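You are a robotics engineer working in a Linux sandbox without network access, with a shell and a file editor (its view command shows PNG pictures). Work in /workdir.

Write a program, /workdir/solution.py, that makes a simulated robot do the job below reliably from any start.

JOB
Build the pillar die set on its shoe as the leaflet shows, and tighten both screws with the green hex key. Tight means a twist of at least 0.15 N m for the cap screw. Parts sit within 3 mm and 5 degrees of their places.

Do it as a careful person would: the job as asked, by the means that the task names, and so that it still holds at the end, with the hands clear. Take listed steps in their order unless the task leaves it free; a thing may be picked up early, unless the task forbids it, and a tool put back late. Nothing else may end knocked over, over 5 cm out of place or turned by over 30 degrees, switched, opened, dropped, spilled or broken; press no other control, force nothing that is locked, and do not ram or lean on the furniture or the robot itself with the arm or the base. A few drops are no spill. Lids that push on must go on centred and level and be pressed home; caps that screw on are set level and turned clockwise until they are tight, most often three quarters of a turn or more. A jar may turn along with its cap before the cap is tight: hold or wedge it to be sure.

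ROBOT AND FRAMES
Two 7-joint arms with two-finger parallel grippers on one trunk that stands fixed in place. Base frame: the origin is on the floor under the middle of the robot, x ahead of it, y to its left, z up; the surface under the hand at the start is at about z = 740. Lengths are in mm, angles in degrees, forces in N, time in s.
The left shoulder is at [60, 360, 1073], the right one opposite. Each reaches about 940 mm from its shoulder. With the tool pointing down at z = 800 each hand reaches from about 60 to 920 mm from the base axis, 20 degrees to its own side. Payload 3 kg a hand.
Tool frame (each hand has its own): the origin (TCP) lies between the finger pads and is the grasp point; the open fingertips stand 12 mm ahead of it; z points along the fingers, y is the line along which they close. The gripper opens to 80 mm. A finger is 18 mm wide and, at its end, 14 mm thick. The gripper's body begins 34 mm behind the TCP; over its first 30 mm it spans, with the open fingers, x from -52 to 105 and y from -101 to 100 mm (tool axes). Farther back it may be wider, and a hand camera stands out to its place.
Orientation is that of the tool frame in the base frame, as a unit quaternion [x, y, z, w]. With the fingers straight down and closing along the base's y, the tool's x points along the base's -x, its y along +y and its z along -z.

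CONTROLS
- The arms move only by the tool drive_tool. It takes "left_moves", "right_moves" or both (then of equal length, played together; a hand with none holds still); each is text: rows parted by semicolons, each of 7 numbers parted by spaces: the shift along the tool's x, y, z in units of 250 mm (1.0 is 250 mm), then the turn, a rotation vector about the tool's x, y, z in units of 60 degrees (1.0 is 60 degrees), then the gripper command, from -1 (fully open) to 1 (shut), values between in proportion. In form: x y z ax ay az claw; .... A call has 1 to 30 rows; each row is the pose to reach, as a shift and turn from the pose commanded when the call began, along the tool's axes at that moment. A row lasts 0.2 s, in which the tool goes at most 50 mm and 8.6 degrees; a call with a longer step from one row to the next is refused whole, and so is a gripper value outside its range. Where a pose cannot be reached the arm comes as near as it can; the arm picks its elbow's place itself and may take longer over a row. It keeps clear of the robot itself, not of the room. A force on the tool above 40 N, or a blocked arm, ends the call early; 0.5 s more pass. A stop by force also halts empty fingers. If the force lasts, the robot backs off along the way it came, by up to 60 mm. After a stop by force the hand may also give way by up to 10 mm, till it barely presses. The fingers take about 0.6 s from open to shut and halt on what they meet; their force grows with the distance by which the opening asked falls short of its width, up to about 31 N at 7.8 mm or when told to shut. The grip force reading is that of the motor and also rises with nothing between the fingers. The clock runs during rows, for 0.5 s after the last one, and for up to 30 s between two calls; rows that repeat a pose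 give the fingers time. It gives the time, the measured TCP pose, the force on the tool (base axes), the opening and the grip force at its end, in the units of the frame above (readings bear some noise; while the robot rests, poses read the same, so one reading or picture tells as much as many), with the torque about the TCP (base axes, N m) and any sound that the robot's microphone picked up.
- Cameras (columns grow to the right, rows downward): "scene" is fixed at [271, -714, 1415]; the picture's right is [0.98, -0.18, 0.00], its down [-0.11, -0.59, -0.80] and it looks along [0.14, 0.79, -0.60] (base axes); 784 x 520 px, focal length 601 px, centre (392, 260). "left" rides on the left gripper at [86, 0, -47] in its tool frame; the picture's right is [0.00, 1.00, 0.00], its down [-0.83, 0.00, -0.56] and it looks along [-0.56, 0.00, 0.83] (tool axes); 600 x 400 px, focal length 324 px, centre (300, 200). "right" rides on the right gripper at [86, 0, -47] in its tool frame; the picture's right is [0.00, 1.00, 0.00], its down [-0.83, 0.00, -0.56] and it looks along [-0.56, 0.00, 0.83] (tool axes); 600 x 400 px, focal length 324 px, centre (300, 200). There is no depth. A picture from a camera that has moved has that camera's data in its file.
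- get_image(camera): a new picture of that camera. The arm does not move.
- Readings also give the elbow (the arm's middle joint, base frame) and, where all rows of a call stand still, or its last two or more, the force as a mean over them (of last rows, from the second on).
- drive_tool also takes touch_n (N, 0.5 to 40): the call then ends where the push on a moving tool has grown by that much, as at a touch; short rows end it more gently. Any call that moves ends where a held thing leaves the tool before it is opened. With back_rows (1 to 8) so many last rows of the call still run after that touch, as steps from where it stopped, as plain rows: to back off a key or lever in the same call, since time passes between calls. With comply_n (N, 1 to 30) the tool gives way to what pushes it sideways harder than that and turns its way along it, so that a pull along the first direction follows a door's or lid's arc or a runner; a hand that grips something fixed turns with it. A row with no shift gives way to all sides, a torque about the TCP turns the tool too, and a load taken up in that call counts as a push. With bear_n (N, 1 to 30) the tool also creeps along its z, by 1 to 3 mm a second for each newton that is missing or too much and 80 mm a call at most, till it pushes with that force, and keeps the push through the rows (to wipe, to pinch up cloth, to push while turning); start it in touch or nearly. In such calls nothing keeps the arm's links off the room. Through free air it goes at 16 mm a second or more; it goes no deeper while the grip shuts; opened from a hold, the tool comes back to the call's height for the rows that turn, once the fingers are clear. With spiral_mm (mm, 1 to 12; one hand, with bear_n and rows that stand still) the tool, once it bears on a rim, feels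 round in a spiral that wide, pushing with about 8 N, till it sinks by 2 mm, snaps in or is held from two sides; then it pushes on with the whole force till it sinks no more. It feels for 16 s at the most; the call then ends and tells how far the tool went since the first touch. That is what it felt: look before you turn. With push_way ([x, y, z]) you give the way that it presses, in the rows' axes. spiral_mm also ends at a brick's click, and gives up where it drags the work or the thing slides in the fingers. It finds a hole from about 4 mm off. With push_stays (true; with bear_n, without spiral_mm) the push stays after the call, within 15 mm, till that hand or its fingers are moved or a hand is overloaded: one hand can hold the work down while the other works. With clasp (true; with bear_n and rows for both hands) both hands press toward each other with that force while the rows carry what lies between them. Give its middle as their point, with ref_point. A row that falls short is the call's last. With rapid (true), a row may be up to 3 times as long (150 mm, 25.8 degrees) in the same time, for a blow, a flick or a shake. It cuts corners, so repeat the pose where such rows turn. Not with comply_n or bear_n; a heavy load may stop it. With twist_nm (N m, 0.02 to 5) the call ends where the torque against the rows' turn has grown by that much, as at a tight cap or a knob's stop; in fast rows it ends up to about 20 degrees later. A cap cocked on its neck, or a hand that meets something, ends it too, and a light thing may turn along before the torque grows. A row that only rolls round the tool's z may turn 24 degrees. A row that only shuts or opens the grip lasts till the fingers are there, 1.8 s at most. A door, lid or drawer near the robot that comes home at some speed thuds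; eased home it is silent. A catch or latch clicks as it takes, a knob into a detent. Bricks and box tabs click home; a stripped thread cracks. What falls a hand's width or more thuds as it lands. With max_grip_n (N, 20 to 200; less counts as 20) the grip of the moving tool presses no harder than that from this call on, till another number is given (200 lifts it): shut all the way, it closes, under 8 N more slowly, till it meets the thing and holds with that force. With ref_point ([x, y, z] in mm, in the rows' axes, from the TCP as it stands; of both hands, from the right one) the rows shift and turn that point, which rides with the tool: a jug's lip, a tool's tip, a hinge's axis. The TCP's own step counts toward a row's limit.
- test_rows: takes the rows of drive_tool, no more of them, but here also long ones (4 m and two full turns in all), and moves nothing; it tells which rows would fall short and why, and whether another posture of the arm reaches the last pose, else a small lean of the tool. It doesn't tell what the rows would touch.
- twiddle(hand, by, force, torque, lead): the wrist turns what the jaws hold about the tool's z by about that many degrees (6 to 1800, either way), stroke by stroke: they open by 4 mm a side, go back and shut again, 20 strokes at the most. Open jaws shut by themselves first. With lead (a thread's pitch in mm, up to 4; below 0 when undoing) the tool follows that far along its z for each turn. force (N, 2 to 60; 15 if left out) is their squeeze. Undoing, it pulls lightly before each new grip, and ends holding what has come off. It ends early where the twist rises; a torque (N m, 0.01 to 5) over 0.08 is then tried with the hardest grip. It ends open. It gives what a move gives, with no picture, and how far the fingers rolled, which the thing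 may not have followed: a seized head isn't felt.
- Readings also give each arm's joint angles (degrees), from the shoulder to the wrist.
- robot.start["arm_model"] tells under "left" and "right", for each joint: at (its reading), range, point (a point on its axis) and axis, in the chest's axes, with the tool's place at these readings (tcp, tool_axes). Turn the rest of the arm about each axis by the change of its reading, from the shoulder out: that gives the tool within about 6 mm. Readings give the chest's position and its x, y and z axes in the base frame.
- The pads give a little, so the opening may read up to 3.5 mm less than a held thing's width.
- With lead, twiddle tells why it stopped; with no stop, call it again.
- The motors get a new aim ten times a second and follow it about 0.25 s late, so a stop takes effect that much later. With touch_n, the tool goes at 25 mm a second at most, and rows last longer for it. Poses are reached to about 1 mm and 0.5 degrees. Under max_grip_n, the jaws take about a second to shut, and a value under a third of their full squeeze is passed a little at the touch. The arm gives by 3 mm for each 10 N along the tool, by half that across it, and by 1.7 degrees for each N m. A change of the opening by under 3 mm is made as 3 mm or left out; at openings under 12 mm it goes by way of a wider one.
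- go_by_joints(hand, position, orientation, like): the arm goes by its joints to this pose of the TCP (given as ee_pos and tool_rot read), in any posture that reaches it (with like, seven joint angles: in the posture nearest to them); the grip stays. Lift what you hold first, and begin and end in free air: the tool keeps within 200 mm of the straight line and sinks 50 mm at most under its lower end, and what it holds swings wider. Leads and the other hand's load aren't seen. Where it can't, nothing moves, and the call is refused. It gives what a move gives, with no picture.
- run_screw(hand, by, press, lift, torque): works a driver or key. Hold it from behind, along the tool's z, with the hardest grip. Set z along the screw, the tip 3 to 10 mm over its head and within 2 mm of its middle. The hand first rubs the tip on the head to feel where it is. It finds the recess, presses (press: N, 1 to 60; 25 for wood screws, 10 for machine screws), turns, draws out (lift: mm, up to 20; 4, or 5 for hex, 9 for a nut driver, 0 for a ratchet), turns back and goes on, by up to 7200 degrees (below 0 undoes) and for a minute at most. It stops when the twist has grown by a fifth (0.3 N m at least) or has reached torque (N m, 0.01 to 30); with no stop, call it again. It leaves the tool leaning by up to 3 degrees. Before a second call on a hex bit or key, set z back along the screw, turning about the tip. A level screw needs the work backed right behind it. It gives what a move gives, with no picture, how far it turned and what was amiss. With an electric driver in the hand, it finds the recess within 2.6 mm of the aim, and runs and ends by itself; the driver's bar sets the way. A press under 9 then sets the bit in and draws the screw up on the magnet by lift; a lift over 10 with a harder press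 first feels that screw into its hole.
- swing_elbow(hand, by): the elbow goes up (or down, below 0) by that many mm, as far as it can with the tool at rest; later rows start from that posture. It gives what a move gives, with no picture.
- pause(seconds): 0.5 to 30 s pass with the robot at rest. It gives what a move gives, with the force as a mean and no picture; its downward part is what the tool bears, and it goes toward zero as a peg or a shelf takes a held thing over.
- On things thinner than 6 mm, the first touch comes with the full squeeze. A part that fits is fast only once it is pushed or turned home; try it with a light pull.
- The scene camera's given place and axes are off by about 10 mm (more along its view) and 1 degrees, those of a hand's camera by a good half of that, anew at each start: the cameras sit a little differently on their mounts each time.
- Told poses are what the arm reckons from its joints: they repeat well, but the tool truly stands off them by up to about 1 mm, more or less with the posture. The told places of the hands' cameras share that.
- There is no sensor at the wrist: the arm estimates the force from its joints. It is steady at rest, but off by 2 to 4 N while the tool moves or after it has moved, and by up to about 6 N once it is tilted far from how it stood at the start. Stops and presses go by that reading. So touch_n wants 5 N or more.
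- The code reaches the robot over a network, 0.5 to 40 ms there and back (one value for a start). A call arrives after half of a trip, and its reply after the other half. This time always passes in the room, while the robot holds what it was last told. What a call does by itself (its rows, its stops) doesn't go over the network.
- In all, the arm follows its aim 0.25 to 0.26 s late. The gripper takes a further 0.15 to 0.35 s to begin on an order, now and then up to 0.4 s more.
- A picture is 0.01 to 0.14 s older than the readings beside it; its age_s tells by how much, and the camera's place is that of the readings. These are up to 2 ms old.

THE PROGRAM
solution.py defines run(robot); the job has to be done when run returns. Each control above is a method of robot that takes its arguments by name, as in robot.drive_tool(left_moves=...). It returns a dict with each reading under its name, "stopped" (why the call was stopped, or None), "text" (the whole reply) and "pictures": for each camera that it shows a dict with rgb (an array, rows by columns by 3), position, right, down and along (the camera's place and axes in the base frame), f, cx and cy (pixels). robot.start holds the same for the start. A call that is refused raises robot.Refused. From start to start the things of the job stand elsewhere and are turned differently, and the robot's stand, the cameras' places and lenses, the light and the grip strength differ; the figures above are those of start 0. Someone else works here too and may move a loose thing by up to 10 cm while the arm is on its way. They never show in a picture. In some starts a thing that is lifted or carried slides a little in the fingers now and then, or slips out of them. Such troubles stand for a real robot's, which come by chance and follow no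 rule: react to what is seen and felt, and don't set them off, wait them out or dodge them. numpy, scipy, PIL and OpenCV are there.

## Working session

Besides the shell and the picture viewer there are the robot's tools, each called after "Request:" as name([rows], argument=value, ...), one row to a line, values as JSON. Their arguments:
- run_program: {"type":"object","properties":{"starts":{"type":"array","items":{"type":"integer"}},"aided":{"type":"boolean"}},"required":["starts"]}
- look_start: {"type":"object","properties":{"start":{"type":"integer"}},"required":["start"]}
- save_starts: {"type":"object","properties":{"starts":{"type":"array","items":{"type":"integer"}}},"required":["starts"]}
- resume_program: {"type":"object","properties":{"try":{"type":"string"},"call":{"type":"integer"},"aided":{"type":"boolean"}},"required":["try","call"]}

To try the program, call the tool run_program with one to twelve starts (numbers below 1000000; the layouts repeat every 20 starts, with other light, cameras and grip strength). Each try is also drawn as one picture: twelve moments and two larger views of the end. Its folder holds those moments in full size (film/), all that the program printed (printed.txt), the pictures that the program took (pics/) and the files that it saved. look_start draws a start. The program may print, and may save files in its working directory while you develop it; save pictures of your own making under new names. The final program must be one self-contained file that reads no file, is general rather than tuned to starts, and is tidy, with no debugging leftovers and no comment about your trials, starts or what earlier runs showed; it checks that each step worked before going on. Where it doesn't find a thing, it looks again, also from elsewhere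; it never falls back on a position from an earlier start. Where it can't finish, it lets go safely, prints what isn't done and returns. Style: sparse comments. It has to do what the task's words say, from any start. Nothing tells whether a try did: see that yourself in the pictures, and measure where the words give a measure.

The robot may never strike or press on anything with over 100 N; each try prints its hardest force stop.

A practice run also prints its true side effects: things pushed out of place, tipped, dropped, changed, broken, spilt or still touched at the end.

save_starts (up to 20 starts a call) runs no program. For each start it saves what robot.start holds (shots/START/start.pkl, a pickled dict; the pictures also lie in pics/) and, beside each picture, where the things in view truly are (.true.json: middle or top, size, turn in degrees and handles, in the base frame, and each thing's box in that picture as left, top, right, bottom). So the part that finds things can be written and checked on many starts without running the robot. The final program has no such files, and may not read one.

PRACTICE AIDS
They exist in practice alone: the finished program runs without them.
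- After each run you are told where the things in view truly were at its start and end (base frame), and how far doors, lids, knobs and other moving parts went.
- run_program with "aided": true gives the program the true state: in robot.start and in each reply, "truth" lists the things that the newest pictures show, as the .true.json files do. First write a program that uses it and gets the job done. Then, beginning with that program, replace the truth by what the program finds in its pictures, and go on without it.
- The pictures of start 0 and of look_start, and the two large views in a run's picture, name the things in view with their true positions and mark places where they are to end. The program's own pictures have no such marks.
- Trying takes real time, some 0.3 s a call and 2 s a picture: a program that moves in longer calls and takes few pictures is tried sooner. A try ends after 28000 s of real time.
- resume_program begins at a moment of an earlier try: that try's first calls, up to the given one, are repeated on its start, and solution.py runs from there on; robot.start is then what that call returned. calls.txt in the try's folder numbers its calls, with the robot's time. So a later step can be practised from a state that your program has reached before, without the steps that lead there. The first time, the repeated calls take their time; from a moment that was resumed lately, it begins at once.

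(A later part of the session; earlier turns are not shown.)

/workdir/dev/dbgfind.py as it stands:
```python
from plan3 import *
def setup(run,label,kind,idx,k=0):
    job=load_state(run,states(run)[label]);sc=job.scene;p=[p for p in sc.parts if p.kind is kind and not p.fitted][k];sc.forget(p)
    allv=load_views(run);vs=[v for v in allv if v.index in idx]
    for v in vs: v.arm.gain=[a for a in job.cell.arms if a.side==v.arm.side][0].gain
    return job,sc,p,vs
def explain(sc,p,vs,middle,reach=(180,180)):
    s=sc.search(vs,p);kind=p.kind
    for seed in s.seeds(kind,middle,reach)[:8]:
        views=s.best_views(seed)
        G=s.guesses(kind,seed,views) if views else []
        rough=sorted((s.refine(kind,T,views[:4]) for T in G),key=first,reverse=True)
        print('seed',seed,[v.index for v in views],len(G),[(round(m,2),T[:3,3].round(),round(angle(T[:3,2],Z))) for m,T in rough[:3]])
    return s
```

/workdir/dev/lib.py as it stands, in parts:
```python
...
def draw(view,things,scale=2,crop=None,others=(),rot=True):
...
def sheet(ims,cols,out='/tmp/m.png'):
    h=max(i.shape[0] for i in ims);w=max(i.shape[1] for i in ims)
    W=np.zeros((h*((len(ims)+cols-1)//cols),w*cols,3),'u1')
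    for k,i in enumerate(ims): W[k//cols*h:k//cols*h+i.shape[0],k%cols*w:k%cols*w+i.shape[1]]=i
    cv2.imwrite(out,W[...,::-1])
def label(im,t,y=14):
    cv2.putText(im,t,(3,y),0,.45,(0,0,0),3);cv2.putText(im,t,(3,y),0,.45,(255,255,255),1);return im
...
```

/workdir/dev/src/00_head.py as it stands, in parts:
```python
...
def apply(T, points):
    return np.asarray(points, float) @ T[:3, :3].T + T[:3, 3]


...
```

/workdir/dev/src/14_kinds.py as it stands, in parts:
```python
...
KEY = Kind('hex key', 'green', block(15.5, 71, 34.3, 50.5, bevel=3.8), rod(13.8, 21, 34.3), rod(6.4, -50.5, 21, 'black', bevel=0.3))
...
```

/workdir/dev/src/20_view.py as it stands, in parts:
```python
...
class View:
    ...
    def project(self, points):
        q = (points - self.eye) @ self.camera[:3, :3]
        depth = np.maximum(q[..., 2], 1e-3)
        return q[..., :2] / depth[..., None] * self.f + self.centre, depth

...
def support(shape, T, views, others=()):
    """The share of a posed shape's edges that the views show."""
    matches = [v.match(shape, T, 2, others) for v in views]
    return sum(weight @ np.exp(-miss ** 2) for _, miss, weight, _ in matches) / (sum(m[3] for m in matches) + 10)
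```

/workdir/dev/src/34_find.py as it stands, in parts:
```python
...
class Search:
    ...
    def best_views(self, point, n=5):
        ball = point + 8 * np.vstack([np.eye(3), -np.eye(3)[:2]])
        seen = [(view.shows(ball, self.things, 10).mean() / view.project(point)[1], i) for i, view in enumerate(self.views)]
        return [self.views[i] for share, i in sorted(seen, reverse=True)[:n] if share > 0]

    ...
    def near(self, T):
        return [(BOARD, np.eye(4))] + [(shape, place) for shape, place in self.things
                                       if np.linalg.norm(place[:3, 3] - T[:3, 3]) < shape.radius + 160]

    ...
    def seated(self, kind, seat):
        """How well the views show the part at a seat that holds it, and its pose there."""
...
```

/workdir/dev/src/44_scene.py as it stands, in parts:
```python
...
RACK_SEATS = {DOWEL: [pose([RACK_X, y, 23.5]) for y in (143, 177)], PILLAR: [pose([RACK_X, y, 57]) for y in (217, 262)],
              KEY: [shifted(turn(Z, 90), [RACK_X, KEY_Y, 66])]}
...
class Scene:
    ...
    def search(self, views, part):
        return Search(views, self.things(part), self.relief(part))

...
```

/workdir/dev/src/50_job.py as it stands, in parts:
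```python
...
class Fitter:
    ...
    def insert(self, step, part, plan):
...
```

```bash
cd /workdir/dev; export OMP_NUM_THREADS=1; grep -h " bias " ../runs/01[78]_*/log.txt | sed -E 's/ +/ /g' | cut -d' ' -f3- | tr '\n' ';'; echo; cat > /tmp/c.py <<'E'
import sys; sys.path.insert(0,'/workdir/dev')
from dbgfind import *
ims=[]
job,sc,p,vs=setup('018_start97','built',KEY,(138,139,140,141,142,143,162))
s=sc.search([v for v in vs if 140<v.index<144],p)
m,T=s.seated(KEY,RACK_SEATS[KEY][0]);print(m,T,[v.index for v in s.best_views(apply(RACK_SEATS[KEY][0],0.7*KEY.top*Z))])
for v in vs:
    uv,d=v.project(T[:3,3]+10*Z)
    ims.append(label(cv2.resize(draw(v,[(KEY.shape,T)],3,(uv,70*v.f/d)),(420,420)),'%d %.2f'%(v.index,support(KEY.shape,T,[v],s.near(T)))))
sheet(ims,4)
E
python3 /tmp/c.py
```

```text
bias [-0.1 -0.02 -1.32] [ 0.12 -0.37 -1.32];bias [-0.07 0.12 -0.89] [ 0.08 -0.44 -0.89];bias [ 0.18 0.07 -1.47] [-0.21 -0.16 -1.47];bias [ 0.08 0.82 -0.74] [-0.15 0.82 -0.74];bias [-0.06 0.41 -0.99] [ 0.19 0.31 -0.98];bias [-0.13 0.45 -1.34] [ 0.15 0. -1.34];bias [-0.06 0.58 -0.19] [ 0.01 0.35 -0.19];bias [ 0.05 0.59 -1.85] [-0.09 0.6 -1.85];bias [ 0.01 0.21 -0.59] [ 0.03 -0. -0.59];bias [ 0.02 -0.24 0.34] [-0.01 -0.17 0.34];bias [ 0.03 1.76 -0.21] [ 0.06 2.98 -0.2 ];bias [ 0.02 0.73 -0.09] [ 0.04 0.84 -0.09];
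0.43841199688025206 [[   0.     -1.      0.    101.86]
 [   1.      0.     -0.06 -265.53]
 [   0.06    0.      1.     67.6 ]
 [   0.      0.      0.      1.  ]] [143, 142, 141]
```

View /tmp/m.png

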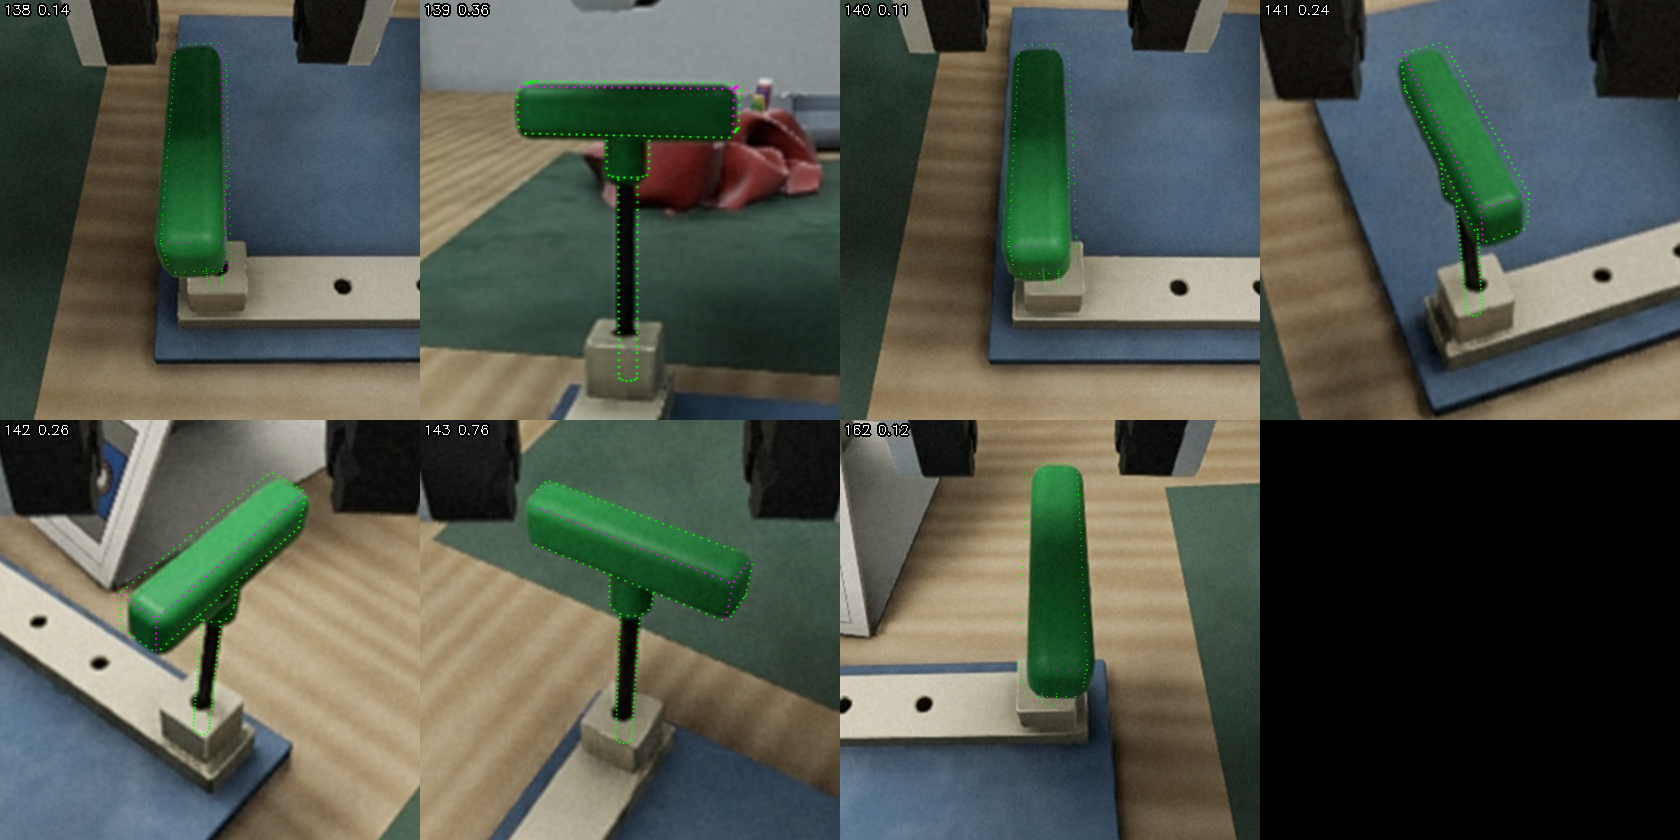

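```bash
cd /workdir/dev; wc -l src/*; cat src/00_head* src/10_shapes* src/12_bench*
```

```text
    86 src/00_head.py
   135 src/10_shapes.py
    33 src/12_bench.py
    77 src/14_kinds.py
   166 src/20_view.py
   108 src/30_kin.py
    40 src/32_relief.py
   222 src/34_find.py
   113 src/35_arm.py
   138 src/40_cell.py
    67 src/42_board.py
   166 src/44_scene.py
   178 src/46_plan.py
   168 src/48_steps.py
   268 src/50_job.py
   172 src/52_screws.py
    44 src/60_run.py
  2181 total
"""Builds the pillar die set on its shoe and tightens both cap screws with the hex key."""
import contextlib
import functools
import itertools
from dataclasses import dataclass, replace

import cv2
import numpy as np
from scipy.linalg import block_diag
from scipy.optimize import least_squares
from scipy.spatial import ConvexHull
from scipy.spatial.transform import Rotation

X, Y, Z = np.eye(3)


# ---------------------------------------------------------------- poses (4 x 4, mm and degrees)

def pose(p=(0, 0, 0), R=np.eye(3)):
    T = np.eye(4)
    T[:3, :3], T[:3, 3] = R, p
    return T


def turn(axis, degrees):
    return pose(R=Rotation.from_rotvec(unit(axis) * degrees, degrees=True).as_matrix())


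def unit(v):
    v = np.asarray(v, float)
    return v / np.maximum(np.linalg.norm(v, axis=-1, keepdims=True), 1e-12)


def inv(T):
    return pose(-T[:3, :3].T @ T[:3, 3], T[:3, :3].T)


def apply(T, points):
    return np.asarray(points, float) @ T[:3, :3].T + T[:3, 3]


def shifted(T, d):
    return pose(T[:3, 3] + d, T[:3, :3])


def nudged(T, twist):
    """T shifted by twist[:3] and turned about its own origin by twist[3:] (radians, outer axes)."""
    return pose(T[:3, 3] + twist[:3], Rotation.from_rotvec(twist[3:]).as_matrix() @ T[:3, :3])


def twist_between(A, B):
    return np.r_[B[:3, 3] - A[:3, 3], Rotation.from_matrix(B[:3, :3] @ A[:3, :3].T).as_rotvec()]


def gap(A, B):
    d = twist_between(A, B)
    return np.linalg.norm(d[:3]), np.degrees(np.linalg.norm(d[3:]))


def angle(a, b):
    return np.degrees(np.arccos(np.clip(unit(a) @ unit(b), -1, 1)))


def swing(a, b):
    """The smallest turn that takes direction a to direction b."""
    axis = np.cross(a, b)
    if np.linalg.norm(axis) < 1e-9:
        axis = np.cross(a, X if abs(unit(a)[0]) < 0.9 else Y)
    return turn(axis, angle(a, b))


def heading(v):
    return np.degrees(np.arctan2(v[1], v[0]))


def cross(a, b):
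    return np.stack([a[..., 1] * b[..., 2] - a[..., 2] * b[..., 1], a[..., 2] * b[..., 0] - a[..., 0] * b[..., 2],
                     a[..., 0] * b[..., 1] - a[..., 1] * b[..., 0]], -1)


def dot(a, b):
    return np.einsum('...i,...i', a, b)


DOWN = turn(Y, 180)


# ---------------------------------------------------------------- shapes

@dataclass
class Solid:
    """A block, or an upright rod where round. Holes are (x, y, radius) and run along z."""
    centre: np.ndarray
    half: np.ndarray
    round: bool
    colour: str
    holes: tuple
    bevel: float
    sink: float

    def distance(self, p):
        q = np.abs(p - self.centre)
        if self.round:
            a, b = np.hypot(q[..., 0], q[..., 1]) - self.half[0], q[..., 2] - self.half[2]
            return np.hypot(np.maximum(a, 0), np.maximum(b, 0)) + np.minimum(np.maximum(a, b), 0)
        q -= self.half
        return np.linalg.norm(np.maximum(q, 0), axis=-1) + np.minimum(q.max(-1), 0)

    def span(self, eye, rays, grow=0.0):
        """Where eye + t * ray enters and leaves the solid; it misses where enter > leave."""
        o, half = eye - self.centre, self.half + grow
        rays = np.where(np.abs(rays) < 1e-9, 1e-9, rays)
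        a, b = (-half - o) / rays, (half - o) / rays
        enter, leave = np.minimum(a, b).max(-1), np.maximum(a, b).min(-1)
        if self.round:
            aa = rays[..., 0] ** 2 + rays[..., 1] ** 2
            mid = -(rays[..., 0] * o[..., 0] + rays[..., 1] * o[..., 1]) / aa
            square = mid ** 2 - (o[..., 0] ** 2 + o[..., 1] ** 2 - half[0] ** 2) / aa
            root = np.sqrt(np.maximum(square, 0))
            enter, leave = np.maximum(enter, mid - root), np.where(square > 0, np.minimum(leave, mid + root), -np.inf)
        return enter, leave

    def edges(self, step):
        """Rows of point, tangent, the two face normals and the bevel (below 0 for a hole's rim)."""
        rows = []

        def ring(x, y, r, z, up, sign, bevel):
            a = np.linspace(0, 2 * np.pi, max(12, int(2 * np.pi * r / step)), endpoint=False)
            out = np.c_[np.cos(a), np.sin(a), 0 * a]
            rows.append(np.c_[r * out + [x, y, z], cross(Z, out), np.tile(up * Z, (len(a), 1)), sign * out, 0 * a + bevel])

        for up in (-1, 1):
            z = self.centre[2] + up * self.half[2]
            if self.round:
                ring(*self.centre[:2], self.half[0], z, up, 1, self.bevel)
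            for x, y, r in self.holes:
                ring(x, y, r, z - up * self.sink, up, -1, -1)
        for k, s, t in itertools.product(range(0 if self.round else 3), (-1, 1), (-1, 1)):
            along, n1, n2 = np.eye(3)[k], s * np.eye(3)[k - 1], t * np.eye(3)[k - 2]
            n = max(2, int(2 * self.half[k] / step))
            offsets = ((np.arange(n) + 0.5) / n * 2 - 1) * max(self.half[k] - 1, 1)
            points = self.centre + (n1 + n2) * self.half + np.outer(offsets, along)
            rows.append(np.c_[points, np.tile(np.r_[along, n1, n2, self.bevel], (n, 1))])
        return np.vstack(rows)

    def corners(self):
        if self.round:
            a = np.linspace(0, 2 * np.pi, 24, endpoint=False)
            return self.centre + self.half * np.vstack([np.c_[np.cos(a), np.sin(a), 0 * a + s] for s in (-1, 1)])
        return self.centre + self.half * np.array(list(itertools.product((-1, 1), repeat=3)))


def block(size_x, size_y, z0, z1, colour='', at=(0, 0), holes=(), bevel=0.5, sink=0.0):
    return Solid(np.array([*at, (z0 + z1) / 2]), np.array([size_x, size_y, z1 - z0]) / 2, False, colour, holes, bevel, sink)


def rod(diameter, z0, z1, colour='', at=(0, 0), bore=0, bevel=1.0, sink=0.0):
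    holes = ((*at, bore / 2),) if bore else ()
    return Solid(np.array([*at, (z0 + z1) / 2]), np.array([diameter, diameter, z1 - z0]) / 2, True, colour, holes, bevel, sink)


class Shape:
    def __init__(self, *solids, step=2.0):
        self.solids, self.step = solids, step
        rows = [s.edges(step) for s in solids]
        for i, row in enumerate(rows):
            outside = row[:, :3] + np.where(row[:, 12:] < 0, 0.3 + solids[i].sink, 0.3) * row[:, 6:9] + 0.3 * row[:, 9:12]
            keep = np.ones(len(row), bool)
            for other in solids[:i] + solids[i + 1:]:
                keep &= other.distance(outside) > 0
            rows[i] = row[keep]
        self.edges = np.vstack(rows)
        self.corners = np.vstack([s.corners() for s in solids])
        self.radius = np.linalg.norm(self.corners, axis=1).max()

    def distance(self, points):
        return np.min([s.distance(points) for s in self.solids], axis=0)

    def hides(self, eye, points, grow=-0.4):
        hidden = np.zeros(len(points), bool)
        for s in self.solids:
            enter, leave = s.span(eye, points - eye, grow if grow > 0 else min(grow, -0.45 * s.bevel))
            hidden |= (enter < leave) & (enter < 1) & (leave > 0)
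        return hidden

    def outline(self, eye):
        """Edge points seen from eye, their tangents, outward normals and kinds (0 contour, 1 crease, 2 hole)."""
        P, T, n1, n2, bevel = np.split(self.edges, [3, 6, 9, 12], axis=1)
        view = unit(eye - P)
        f1, f2, hole = dot(n1, view), dot(n2, view), bevel[:, 0] < 0
        seen = np.where(hole, f1 > 0.25, (f1 > 0) | (f2 > 0))
        crease = (f1 > 0) & (f2 > 0)
        normal = unit(np.where(crease[:, None], n1 + n2, np.abs(f2)[:, None] * n1 + np.abs(f1)[:, None] * n2))
        normal[hole] = n2[hole]
        P = P + np.maximum(bevel, 0) * (normal - n1 - n2)
        parts = [(P[seen], T[seen], normal[seen], np.where(hole, 2, crease.astype(int))[seen])]
        for s in self.solids:
            d = (eye - s.centre) * [1, 1, 0]
            reach, r = np.linalg.norm(d), s.half[0]
            if s.round and reach > 1.3 * r:
                n = max(2, int(2 * s.half[2] / self.step))
                heights = np.outer(((np.arange(n) + 0.5) / n * 2 - 1) * max(s.half[2] - s.bevel, 0.5), Z)
                for side in (-1, 1):
                    out = (d * r + side * cross(Z, d) * np.sqrt(reach ** 2 - r ** 2)) / reach ** 2
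                    parts.append((s.centre + r * out + heights, np.tile(Z, (n, 1)), np.tile(out, (n, 1)), np.zeros(n, int)))
        P, T, normal, kind = (np.concatenate(c) for c in zip(*parts))
        seen = ~self.hides(eye, P + 2.0 * (kind == 2)[:, None] * unit(eye - P))
        return P[seen], T[seen], normal[seen], kind[seen]


def skin(shape, step):
    """Points that cover a shape's surface."""
    points = []
    for s in shape.solids:
        grid = np.stack(np.meshgrid(*[np.linspace(-1, 1, int(np.ceil(2 * h / step)) + 1) for h in s.half]), -1).reshape(-1, 3)
        grid = grid[np.abs(grid).max(1) == 1]
        if s.round:
            grid[:, :2] = unit(grid[:, :2]) * np.abs(grid[:, :2]).max(1, keepdims=True)
        points.append(s.centre + grid * s.half)
    points = np.vstack(points)
    return points[shape.distance(points) > -0.01]
# ---------------------------------------------------------------- the bench and the gripper

# The bench frame lies in the middle of the board's top, x toward the racks.
TABLE, TABLE_HEIGHT = -12.0, 740.0
BOARD_HALF = np.array([130.0, 290.0])
SHOE_AT, SHOE_TOP = (-25.0, 0.0), 22.0
RACK_X, RACK_TOP = 102.0, 14.0
DOWEL_Y, PILLAR_Y, KEY_Y = 27.0, 64.0, -262.0


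def pair(distance, radius):
    return (0, distance, radius), (0, -distance, radius)


BOARD = Shape(block(*2 * BOARD_HALF, TABLE, 0),
              block(30.5, 152, 0, RACK_TOP, at=(RACK_X, 205)),
              block(30.5, 168, 0, RACK_TOP, at=(RACK_X, -195),
                    holes=((RACK_X, -125, 6.1), (RACK_X, -167, 3.6), (RACK_X, -205, 3.6))),
              block(24, 24, RACK_TOP, 34.3, at=(RACK_X, KEY_Y)), step=4)
SHOE = Shape(block(91.6, 172, 0, SHOE_TOP, holes=((0, 0, 7.3), *pair(DOWEL_Y, 5.8), *pair(PILLAR_Y, 8.9))))
NEST = Shape(block(112, 116, 0, 9, at=SHOE_AT), block(64, 192, 0, 9, at=SHOE_AT))
LANDMARK = Shape(*BOARD.solids, block(91.6, 172, 0, SHOE_TOP, at=SHOE_AT,
                                      holes=[(x + SHOE_AT[0], y, r) for x, y, r in SHOE.solids[0].holes]), step=4)
LEAFLET = Shape(block(6, 450, 8, 335, at=(3, 0)), step=100)

FINGER = Shape(block(18, 14, -8, 12, at=(0, 7)), block(20, 19, -16, -8, at=(0, 11.5)), block(21, 22, -34, -16, at=(0, 17)))
HAND = Shape(block(42, 203, -70, -34), block(62, 208, -112, -70), block(32, 32, -77, -45, at=(-36, 0)),
             block(60, 16, -108, -62, at=(50, 0)), block(26, 28, -85, -51, at=(87, 0)), block(13, 28, -80, -60, at=(106.5, 0)),
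             rod(90, -280, -107))


def finger_poses(width):
    return pose([0, width / 2, 0]), shifted(turn(Z, 180), [0, -width / 2, 0])
```

```bash
cd /workdir/dev; cat src/14_kinds* src/20_view*
```

```text
# ---------------------------------------------------------------- the parts

class Kind:
    """A sort of part, centred on its origin with z up as it is fitted. Plates are long along y."""

    def __init__(self, name, colour, *solids, reversible=False):
        self.name, self.colour, self.reversible = name, colour, reversible
        self.shape = Shape(*solids, step=1.5 if max(s.half.max() for s in solids) < 30 else 2.5)
        self.round = all(s.round for s in solids)
        self.skin = skin(self.shape, 7)
        self.bottom, self.top = self.shape.corners[:, 2].min(), self.shape.corners[:, 2].max()
        low, high = self.shape.corners.min(0), self.shape.corners.max(0)
        points = np.random.default_rng(0).uniform(low, high, (6000, 3))
        inside = np.array([s.distance(points) for s in solids])
        self.weight_at = points[inside.min(0) < 0].mean(0) * Z
        for row, s in zip(inside, solids):
            for x, y, r in s.holes:
                row[np.hypot(points[:, 0] - x, points[:, 1] - y) < r] = 1
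        apart, chosen = np.where(inside.min(0) < -1, np.inf, 0), []
        for _ in range(48):
            chosen.append(apart.argmax())
            apart = np.minimum(apart, np.linalg.norm(points - points[chosen[-1]], axis=1))
        self.flesh = points[chosen]
        self.flesh_colours = np.array([solids[i].colour or colour for i in inside.argmin(0)[chosen]])
        self.rests = self.resting_turns()

    def resting_turns(self):
        faces, downs = ConvexHull(self.shape.corners).equations, []
        for face in faces:
            foot = self.weight_at - (face[:3] @ self.weight_at + face[3]) * face[:3]
            x, y, z = np.abs(face[:3]) * [1, 1, -1 if self.reversible or face[2] < 0 else 1]
            down = np.array([np.hypot(x, y), 0, z] if self.round else [x, y, z])
            if (faces[:, :3] @ foot + faces[:, 3]).max() < 1e-6 and all(angle(down, d) > 8 for d in downs):
                downs.append(down)
        return [swing(down, -Z) for down in sorted(downs, key=lambda d: d[2])]

    def steady(self, rest):
        """Whether the part is worth putting down so: not on its head, and not on a slender end."""
        return rest[2, 2] > -0.3 and not (self.round and rest[2, 2] > 0.9 and self.shape.solids[-1].half[0] < 9)

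    def symmetries(self, step=15):
        spins = [turn(Z, a) for a in range(0, 360, step if self.round else 180)]
        return np.array(spins + [turn(Y, 180) @ S for S in spins if self.reversible])

    def tidy(self, T):
        """The same placement, with a reversible part's z upward and a round part's y level."""
        T = T @ turn(Y, 180) if self.reversible and T[2, 2] < 0 else T
        if self.round:
            T = shifted(turn(Z, heading(T[:3, 2])) @ turn(Y, angle(T[:3, 2], Z)), T[:3, 3])
        return T


DOWEL = Kind('dowel', 'steel', rod(9.8, -22.5, 22.5), reversible=True)
PILLAR = Kind('guide pillar', 'steel', rod(15.8, -56, 56, bevel=1.5), reversible=True)
DIE_PLATE = Kind('die plate', 'black', block(51.4, 77.4, -6, 6, holes=((0, 0, 12), *pair(DOWEL_Y, 6))), reversible=True)
BUTTON = Kind('die button', 'steel', rod(21.3, -10, 10, bore=12.2, sink=0.6), reversible=True)
BRIDGE = Kind('stripper bridge', 'yellow', block(28, 76, 2.2, 9, holes=((0, 0, 6.3), *pair(DOWEL_Y, 5.2)), sink=0.8),
              *[rod(19.5, -9, 2.2, at=(0, y), bore=10.4, sink=0.8) for y in (-DOWEL_Y, DOWEL_Y)])
SPRING = Kind('spring', 'red', rod(29.7, -25, 25, bore=16.9, bevel=1.7, sink=1.4), reversible=True)
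BUSH = Kind('guide bush', 'bronze', rod(30.2, -15, -10, bore=16.9, sink=0.8), rod(23.4, -10, 15, bore=16.9, bevel=1.8, sink=0.8))
TOP_PLATE = Kind('blue top plate', 'blue', block(51.7, 167.7, -7, 7, holes=((0, 0, 6.6), *pair(DOWEL_Y, 4.35), *pair(PILLAR_Y, 12.9))),
                 reversible=True)
PUNCH = Kind('punch', 'gold', rod(17.5, 14, 22.5, 'steel'), rod(11.5, -22.5, 14))
SHANK_PLATE = Kind('shank plate', 'black', block(29.5, 75.6, -19, -5, holes=pair(DOWEL_Y, 4.9)), rod(19.8, -5, 19, 'steel', bevel=2))
SCREW = Kind('cap screw', 'black', rod(12.7, 6, 14, bore=6.8), rod(7.2, -14, 6, bevel=1.9))
KEY = Kind('hex key', 'green', block(15.5, 71, 34.3, 50.5, bevel=3.8), rod(13.8, 21, 34.3), rod(6.4, -50.5, 21, 'black', bevel=0.3))


@dataclass(eq=False)
class Part:
    kind: Kind
    pose: np.ndarray = None
    fitted: bool = False
    in_hand: np.ndarray = None
    last: np.ndarray = None
    sought: bool = False
    missed: bool = False

# ---------------------------------------------------------------- pictures and edge fitting

SLOPE_UNIT = 4096


def camera_pose(picture):
    R = Rotation.from_matrix(np.array([picture['right'], picture['down'], picture['along']]).T).as_matrix()
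    return pose(picture['position'], R)


class View:
    """A picture, its camera's pose, and the posed shapes that stand in its way."""

    def __init__(self, picture, camera, screens=()):
        self.rgb = np.asarray(picture['rgb'], np.uint8)
        self.f, self.centre = picture['f'], np.array([picture['cx'], picture['cy']]) - 0.5
        self.size = np.array(self.rgb.shape[1::-1])
        self.camera, self.screens, self.maps = camera, list(screens), {}
        smooth = cv2.GaussianBlur(self.rgb.astype(np.float32), (0, 0), 0.6)
        level = cv2.GaussianBlur(self.rgb.mean(2), (0, 0), 5)[..., None] + 25
        self.slopes = [np.int16(np.round(SLOPE_UNIT * cv2.Sobel(smooth, cv2.CV_32F, *d) / (8 * level))) for d in ((1, 0), (0, 1))]

    @property
    def eye(self):
        return self.camera[:3, 3]

    def relocate(self):
        """Follows a new calibration of the arm that took the picture."""
        change = inv(self.arm.bench) @ self.told @ self.arm.lens @ inv(self.camera)
        self.camera, self.screens = change @ self.camera, [(shape, change @ T) for shape, T in self.screens]

    def project(self, points):
        q = (points - self.eye) @ self.camera[:3, :3]
        depth = np.maximum(q[..., 2], 1e-3)
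        return q[..., :2] / depth[..., None] * self.f + self.centre, depth

    def rays(self, uv):
        d = (np.asarray(uv, float) - self.centre) / self.f
        return np.concatenate([d, np.ones(d.shape[:-1] + (1,))], -1) @ self.camera[:3, :3].T

    def on_level(self, uv, z):
        rays = self.rays(uv)
        return self.eye + rays * ((z - self.eye[2]) / np.minimum(rays[..., 2:], -1e-3))

    def shows(self, points, others=(), margin=3):
        uv, depth = self.project(points)
        seen = (depth > 20) & ((uv > margin) & (uv < self.size - 1 - margin)).all(-1)
        middle = points.mean(0) if len(points) else self.eye
        spread = np.linalg.norm(points - middle, axis=1).max() if len(points) else 0
        sight = middle - self.eye
        for shape, T, grow in [(*s, 2.0) for s in self.screens] + [(*o, -0.4) for o in others]:
            along = np.clip((T[:3, 3] - self.eye) @ sight / max(sight @ sight, 1e-9), 0, 1)
            if np.linalg.norm(self.eye + along * sight - T[:3, 3]) < shape.radius + spread + 3:
                back = inv(T)
                seen &= ~shape.hides(apply(back, self.eye), apply(back, points), grow)
        return seen

    def sample(self, image, uv):
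        uv = np.asarray(uv, np.float32)
        flat = np.resize(uv, (uv.size // 2048 + 1, 1024, 2)) if uv.size else np.zeros((1, 1, 2), np.float32)
        values = np.float32(cv2.remap(image, flat, None, cv2.INTER_LINEAR, borderMode=cv2.BORDER_REPLICATE))
        return values.reshape(-1, *image.shape[2:])[:uv.size // 2].reshape(uv.shape[:-1] + image.shape[2:])

    def strength(self, uv, normal):
        """How strong an edge with that normal is at uv (points by offsets by 2)."""
        gx, gy = (self.sample(g, uv) / SLOPE_UNIT for g in self.slopes)
        nx, ny = normal[:, :1, None], normal[:, 1:, None]
        across, along = gx * nx + gy * ny, gy * nx - gx * ny
        return np.maximum(np.sqrt(dot(across, across)) - 0.5 * np.sqrt(dot(along, along)), 0)

    def trace(self, shape, T, others=()):
        """A posed shape's visible edges: points, pixels, pixel normals, pixels per mm along them, kinds."""
        P, tangent, outward, kind = shape.outline(apply(inv(T), self.eye))
        P = apply(T, P)
        seen = self.shows(P, others)
        P, tangent, outward, kind = P[seen], tangent[seen] @ T[:3, :3].T, outward[seen] @ T[:3, :3].T, kind[seen]
        uv, depth = self.project(P)
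        R = self.camera[:3, :3]
        J = (self.f * R.T[:2] - (uv - self.centre)[..., None] * R.T[2]) / depth[:, None, None]
        normal = unit(np.einsum('nij,nj->ni', J, tangent)[:, ::-1] * [1, -1])
        lever = np.einsum('ni,nij->nj', normal, J)
        sign = np.where(dot(lever, outward) < 0, -1, 1)[:, None]
        return P, uv, normal * sign, lever * sign, kind

    def match(self, shape, T, reach, others=()):
        """For each visible edge point its twist Jacobian, pixels to the picture's edge and weight; the most that these could sum to."""
        P, uv, normal, lever, kind = self.trace(shape, T, others)
        if len(P) < 4:
            return np.zeros((0, 6)), np.zeros(0), np.zeros(0), 0
        steps = np.arange(-np.ceil(reach) - 1, np.ceil(reach) + 2)
        s = self.strength(uv[:, None] + steps[:, None] * normal[:, None], normal)
        left, mid, right = s[:, :-2], s[:, 1:-1], s[:, 2:]
        worth = np.where((mid >= left) & (mid > right), mid / (mid + 0.1), 0) * np.exp(-(steps[1:-1] / reach) ** 2)
        best, each = worth.argmax(1), np.arange(len(P))
        left, mid, right = left[each, best], mid[each, best], right[each, best]
        miss = steps[1:-1][best] + 0.5 * (right - left) / np.maximum(2 * mid - left - right, 1e-9)
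        full = np.where(kind == 1, 0.4, 1)
        weight = np.where(worth[each, best] > 0, np.clip((mid - 0.012) / 0.06, 0, 1), 0) * full
        return np.c_[lever, cross(P - T[:3, 3], lever)], np.where(weight > 0, miss, 0), weight, full.sum()


def stiffness(mm, degrees, axes=np.eye(4)):
    R = block_diag(axes[:3, :3], axes[:3, :3])
    return R * np.r_[np.broadcast_to(mm, 3), np.radians(np.broadcast_to(degrees, 3))] ** -2.0 @ R.T


def fit(shape, T, views, prior, others=(), reaches=(5, 4, 3, 2, 2, 2), home=None):
    """Moves T onto the views' edges, held to home by the prior. Gives the pose and what the views tell of it."""
    home = T if home is None else home
    for reach in reaches:
        matches = [v.match(shape, T, reach, others) for v in views]
        step = np.zeros(6)
        for _ in range(3):
            H, g = np.zeros((6, 6)), np.zeros(6)
            for J, miss, weight, _ in matches:
                w = weight / (1 + ((miss - J @ step) / (0.3 * reach)) ** 2)
                H, g = H + J.T @ (J * w[:, None]), g + J.T @ (w * miss)
            step = np.linalg.solve(H + prior, g - prior @ twist_between(home, T))
        T = nudged(T, step)
    return T, H


def adjust(views, free, fixed, others=(), reaches=(5, 4, 3, 2, 2, 2)):
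    """Fits the free bodies (shape, pose, prior) and the views' cameras together, held by the fixed bodies."""
    homes = [T for _, T, _ in free] + [v.camera for v in views]
    prior = block_diag(*[K for _, _, K in free], *[stiffness(0.8, 0.2)] * len(views))
    poses = list(homes)
    for reach in reaches:
        bodies, rows = [(shape, T) for (shape, _, _), T in zip(free, poses)] + fixed, []
        for (k, view), (i, (shape, T)) in itertools.product(enumerate(views, len(free)), enumerate(bodies)):
            J, miss, weight, _ = view.match(shape, T, reach, [*bodies[:i], *bodies[i + 1:], *others])
            whole = np.zeros((len(J), len(homes), 6))
            whole[:, k] = -np.c_[J[:, :3], J[:, 3:] + cross(T[:3, 3] - view.eye, J[:, :3])]
            if i < len(free):
                whole[:, i] = J
            rows.append((whole.reshape(len(J), len(prior)), miss, weight))
        J, miss, weight = (np.concatenate(column) for column in zip(*rows))
        pull, step = prior @ np.ravel([twist_between(a, b) for a, b in zip(homes, poses)]), np.zeros(len(prior))
        for _ in range(3):
            w = weight / (1 + ((miss - J @ step) / (0.3 * reach)) ** 2)
            step = np.linalg.solve(J.T @ (J * w[:, None]) + prior, J.T @ (w * miss) - pull)
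        poses = [nudged(T, twist) for T, twist in zip(poses, step.reshape(-1, 6))]
        for view, T in zip(views, poses[len(free):]):
            view.camera = T
    note('   adjust cams', [(v.index, twist_between(a, v.camera) * [1, 1, 1, 57.3, 57.3, 57.3]) for v, a in zip(views, homes[len(free):])])  # dev
    return poses[:len(free)]


def slide(shape, T, view, reach, others=()):
    """T shifted across the view, by up to reach pixels, to where its edges fit best."""
    P, uv, normal, _, _ = view.trace(shape, T, others)
    if len(P) < 4:
        return T
    some = slice(None, None, 1 + len(P) // 250)
    grid = np.linspace(-reach, reach, 2 * int(reach / 1.5) + 1)
    shifts = np.stack(np.meshgrid(grid, grid), -1).reshape(-1, 2)
    s = view.strength(uv[some, None] + shifts, normal[some])
    du, dv = shifts[(s / (s + 0.06)).mean(0).argmax()]
    return shifted(T, view.camera[:3, :3] @ [du, dv, 0] * view.project(P.mean(0))[1] / view.f)


def support(shape, T, views, others=()):
    """The share of a posed shape's edges that the views show."""
    matches = [v.match(shape, T, 2, others) for v in views]
    return sum(weight @ np.exp(-miss ** 2) for _, miss, weight, _ in matches) / (sum(m[3] for m in matches) + 10)
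```

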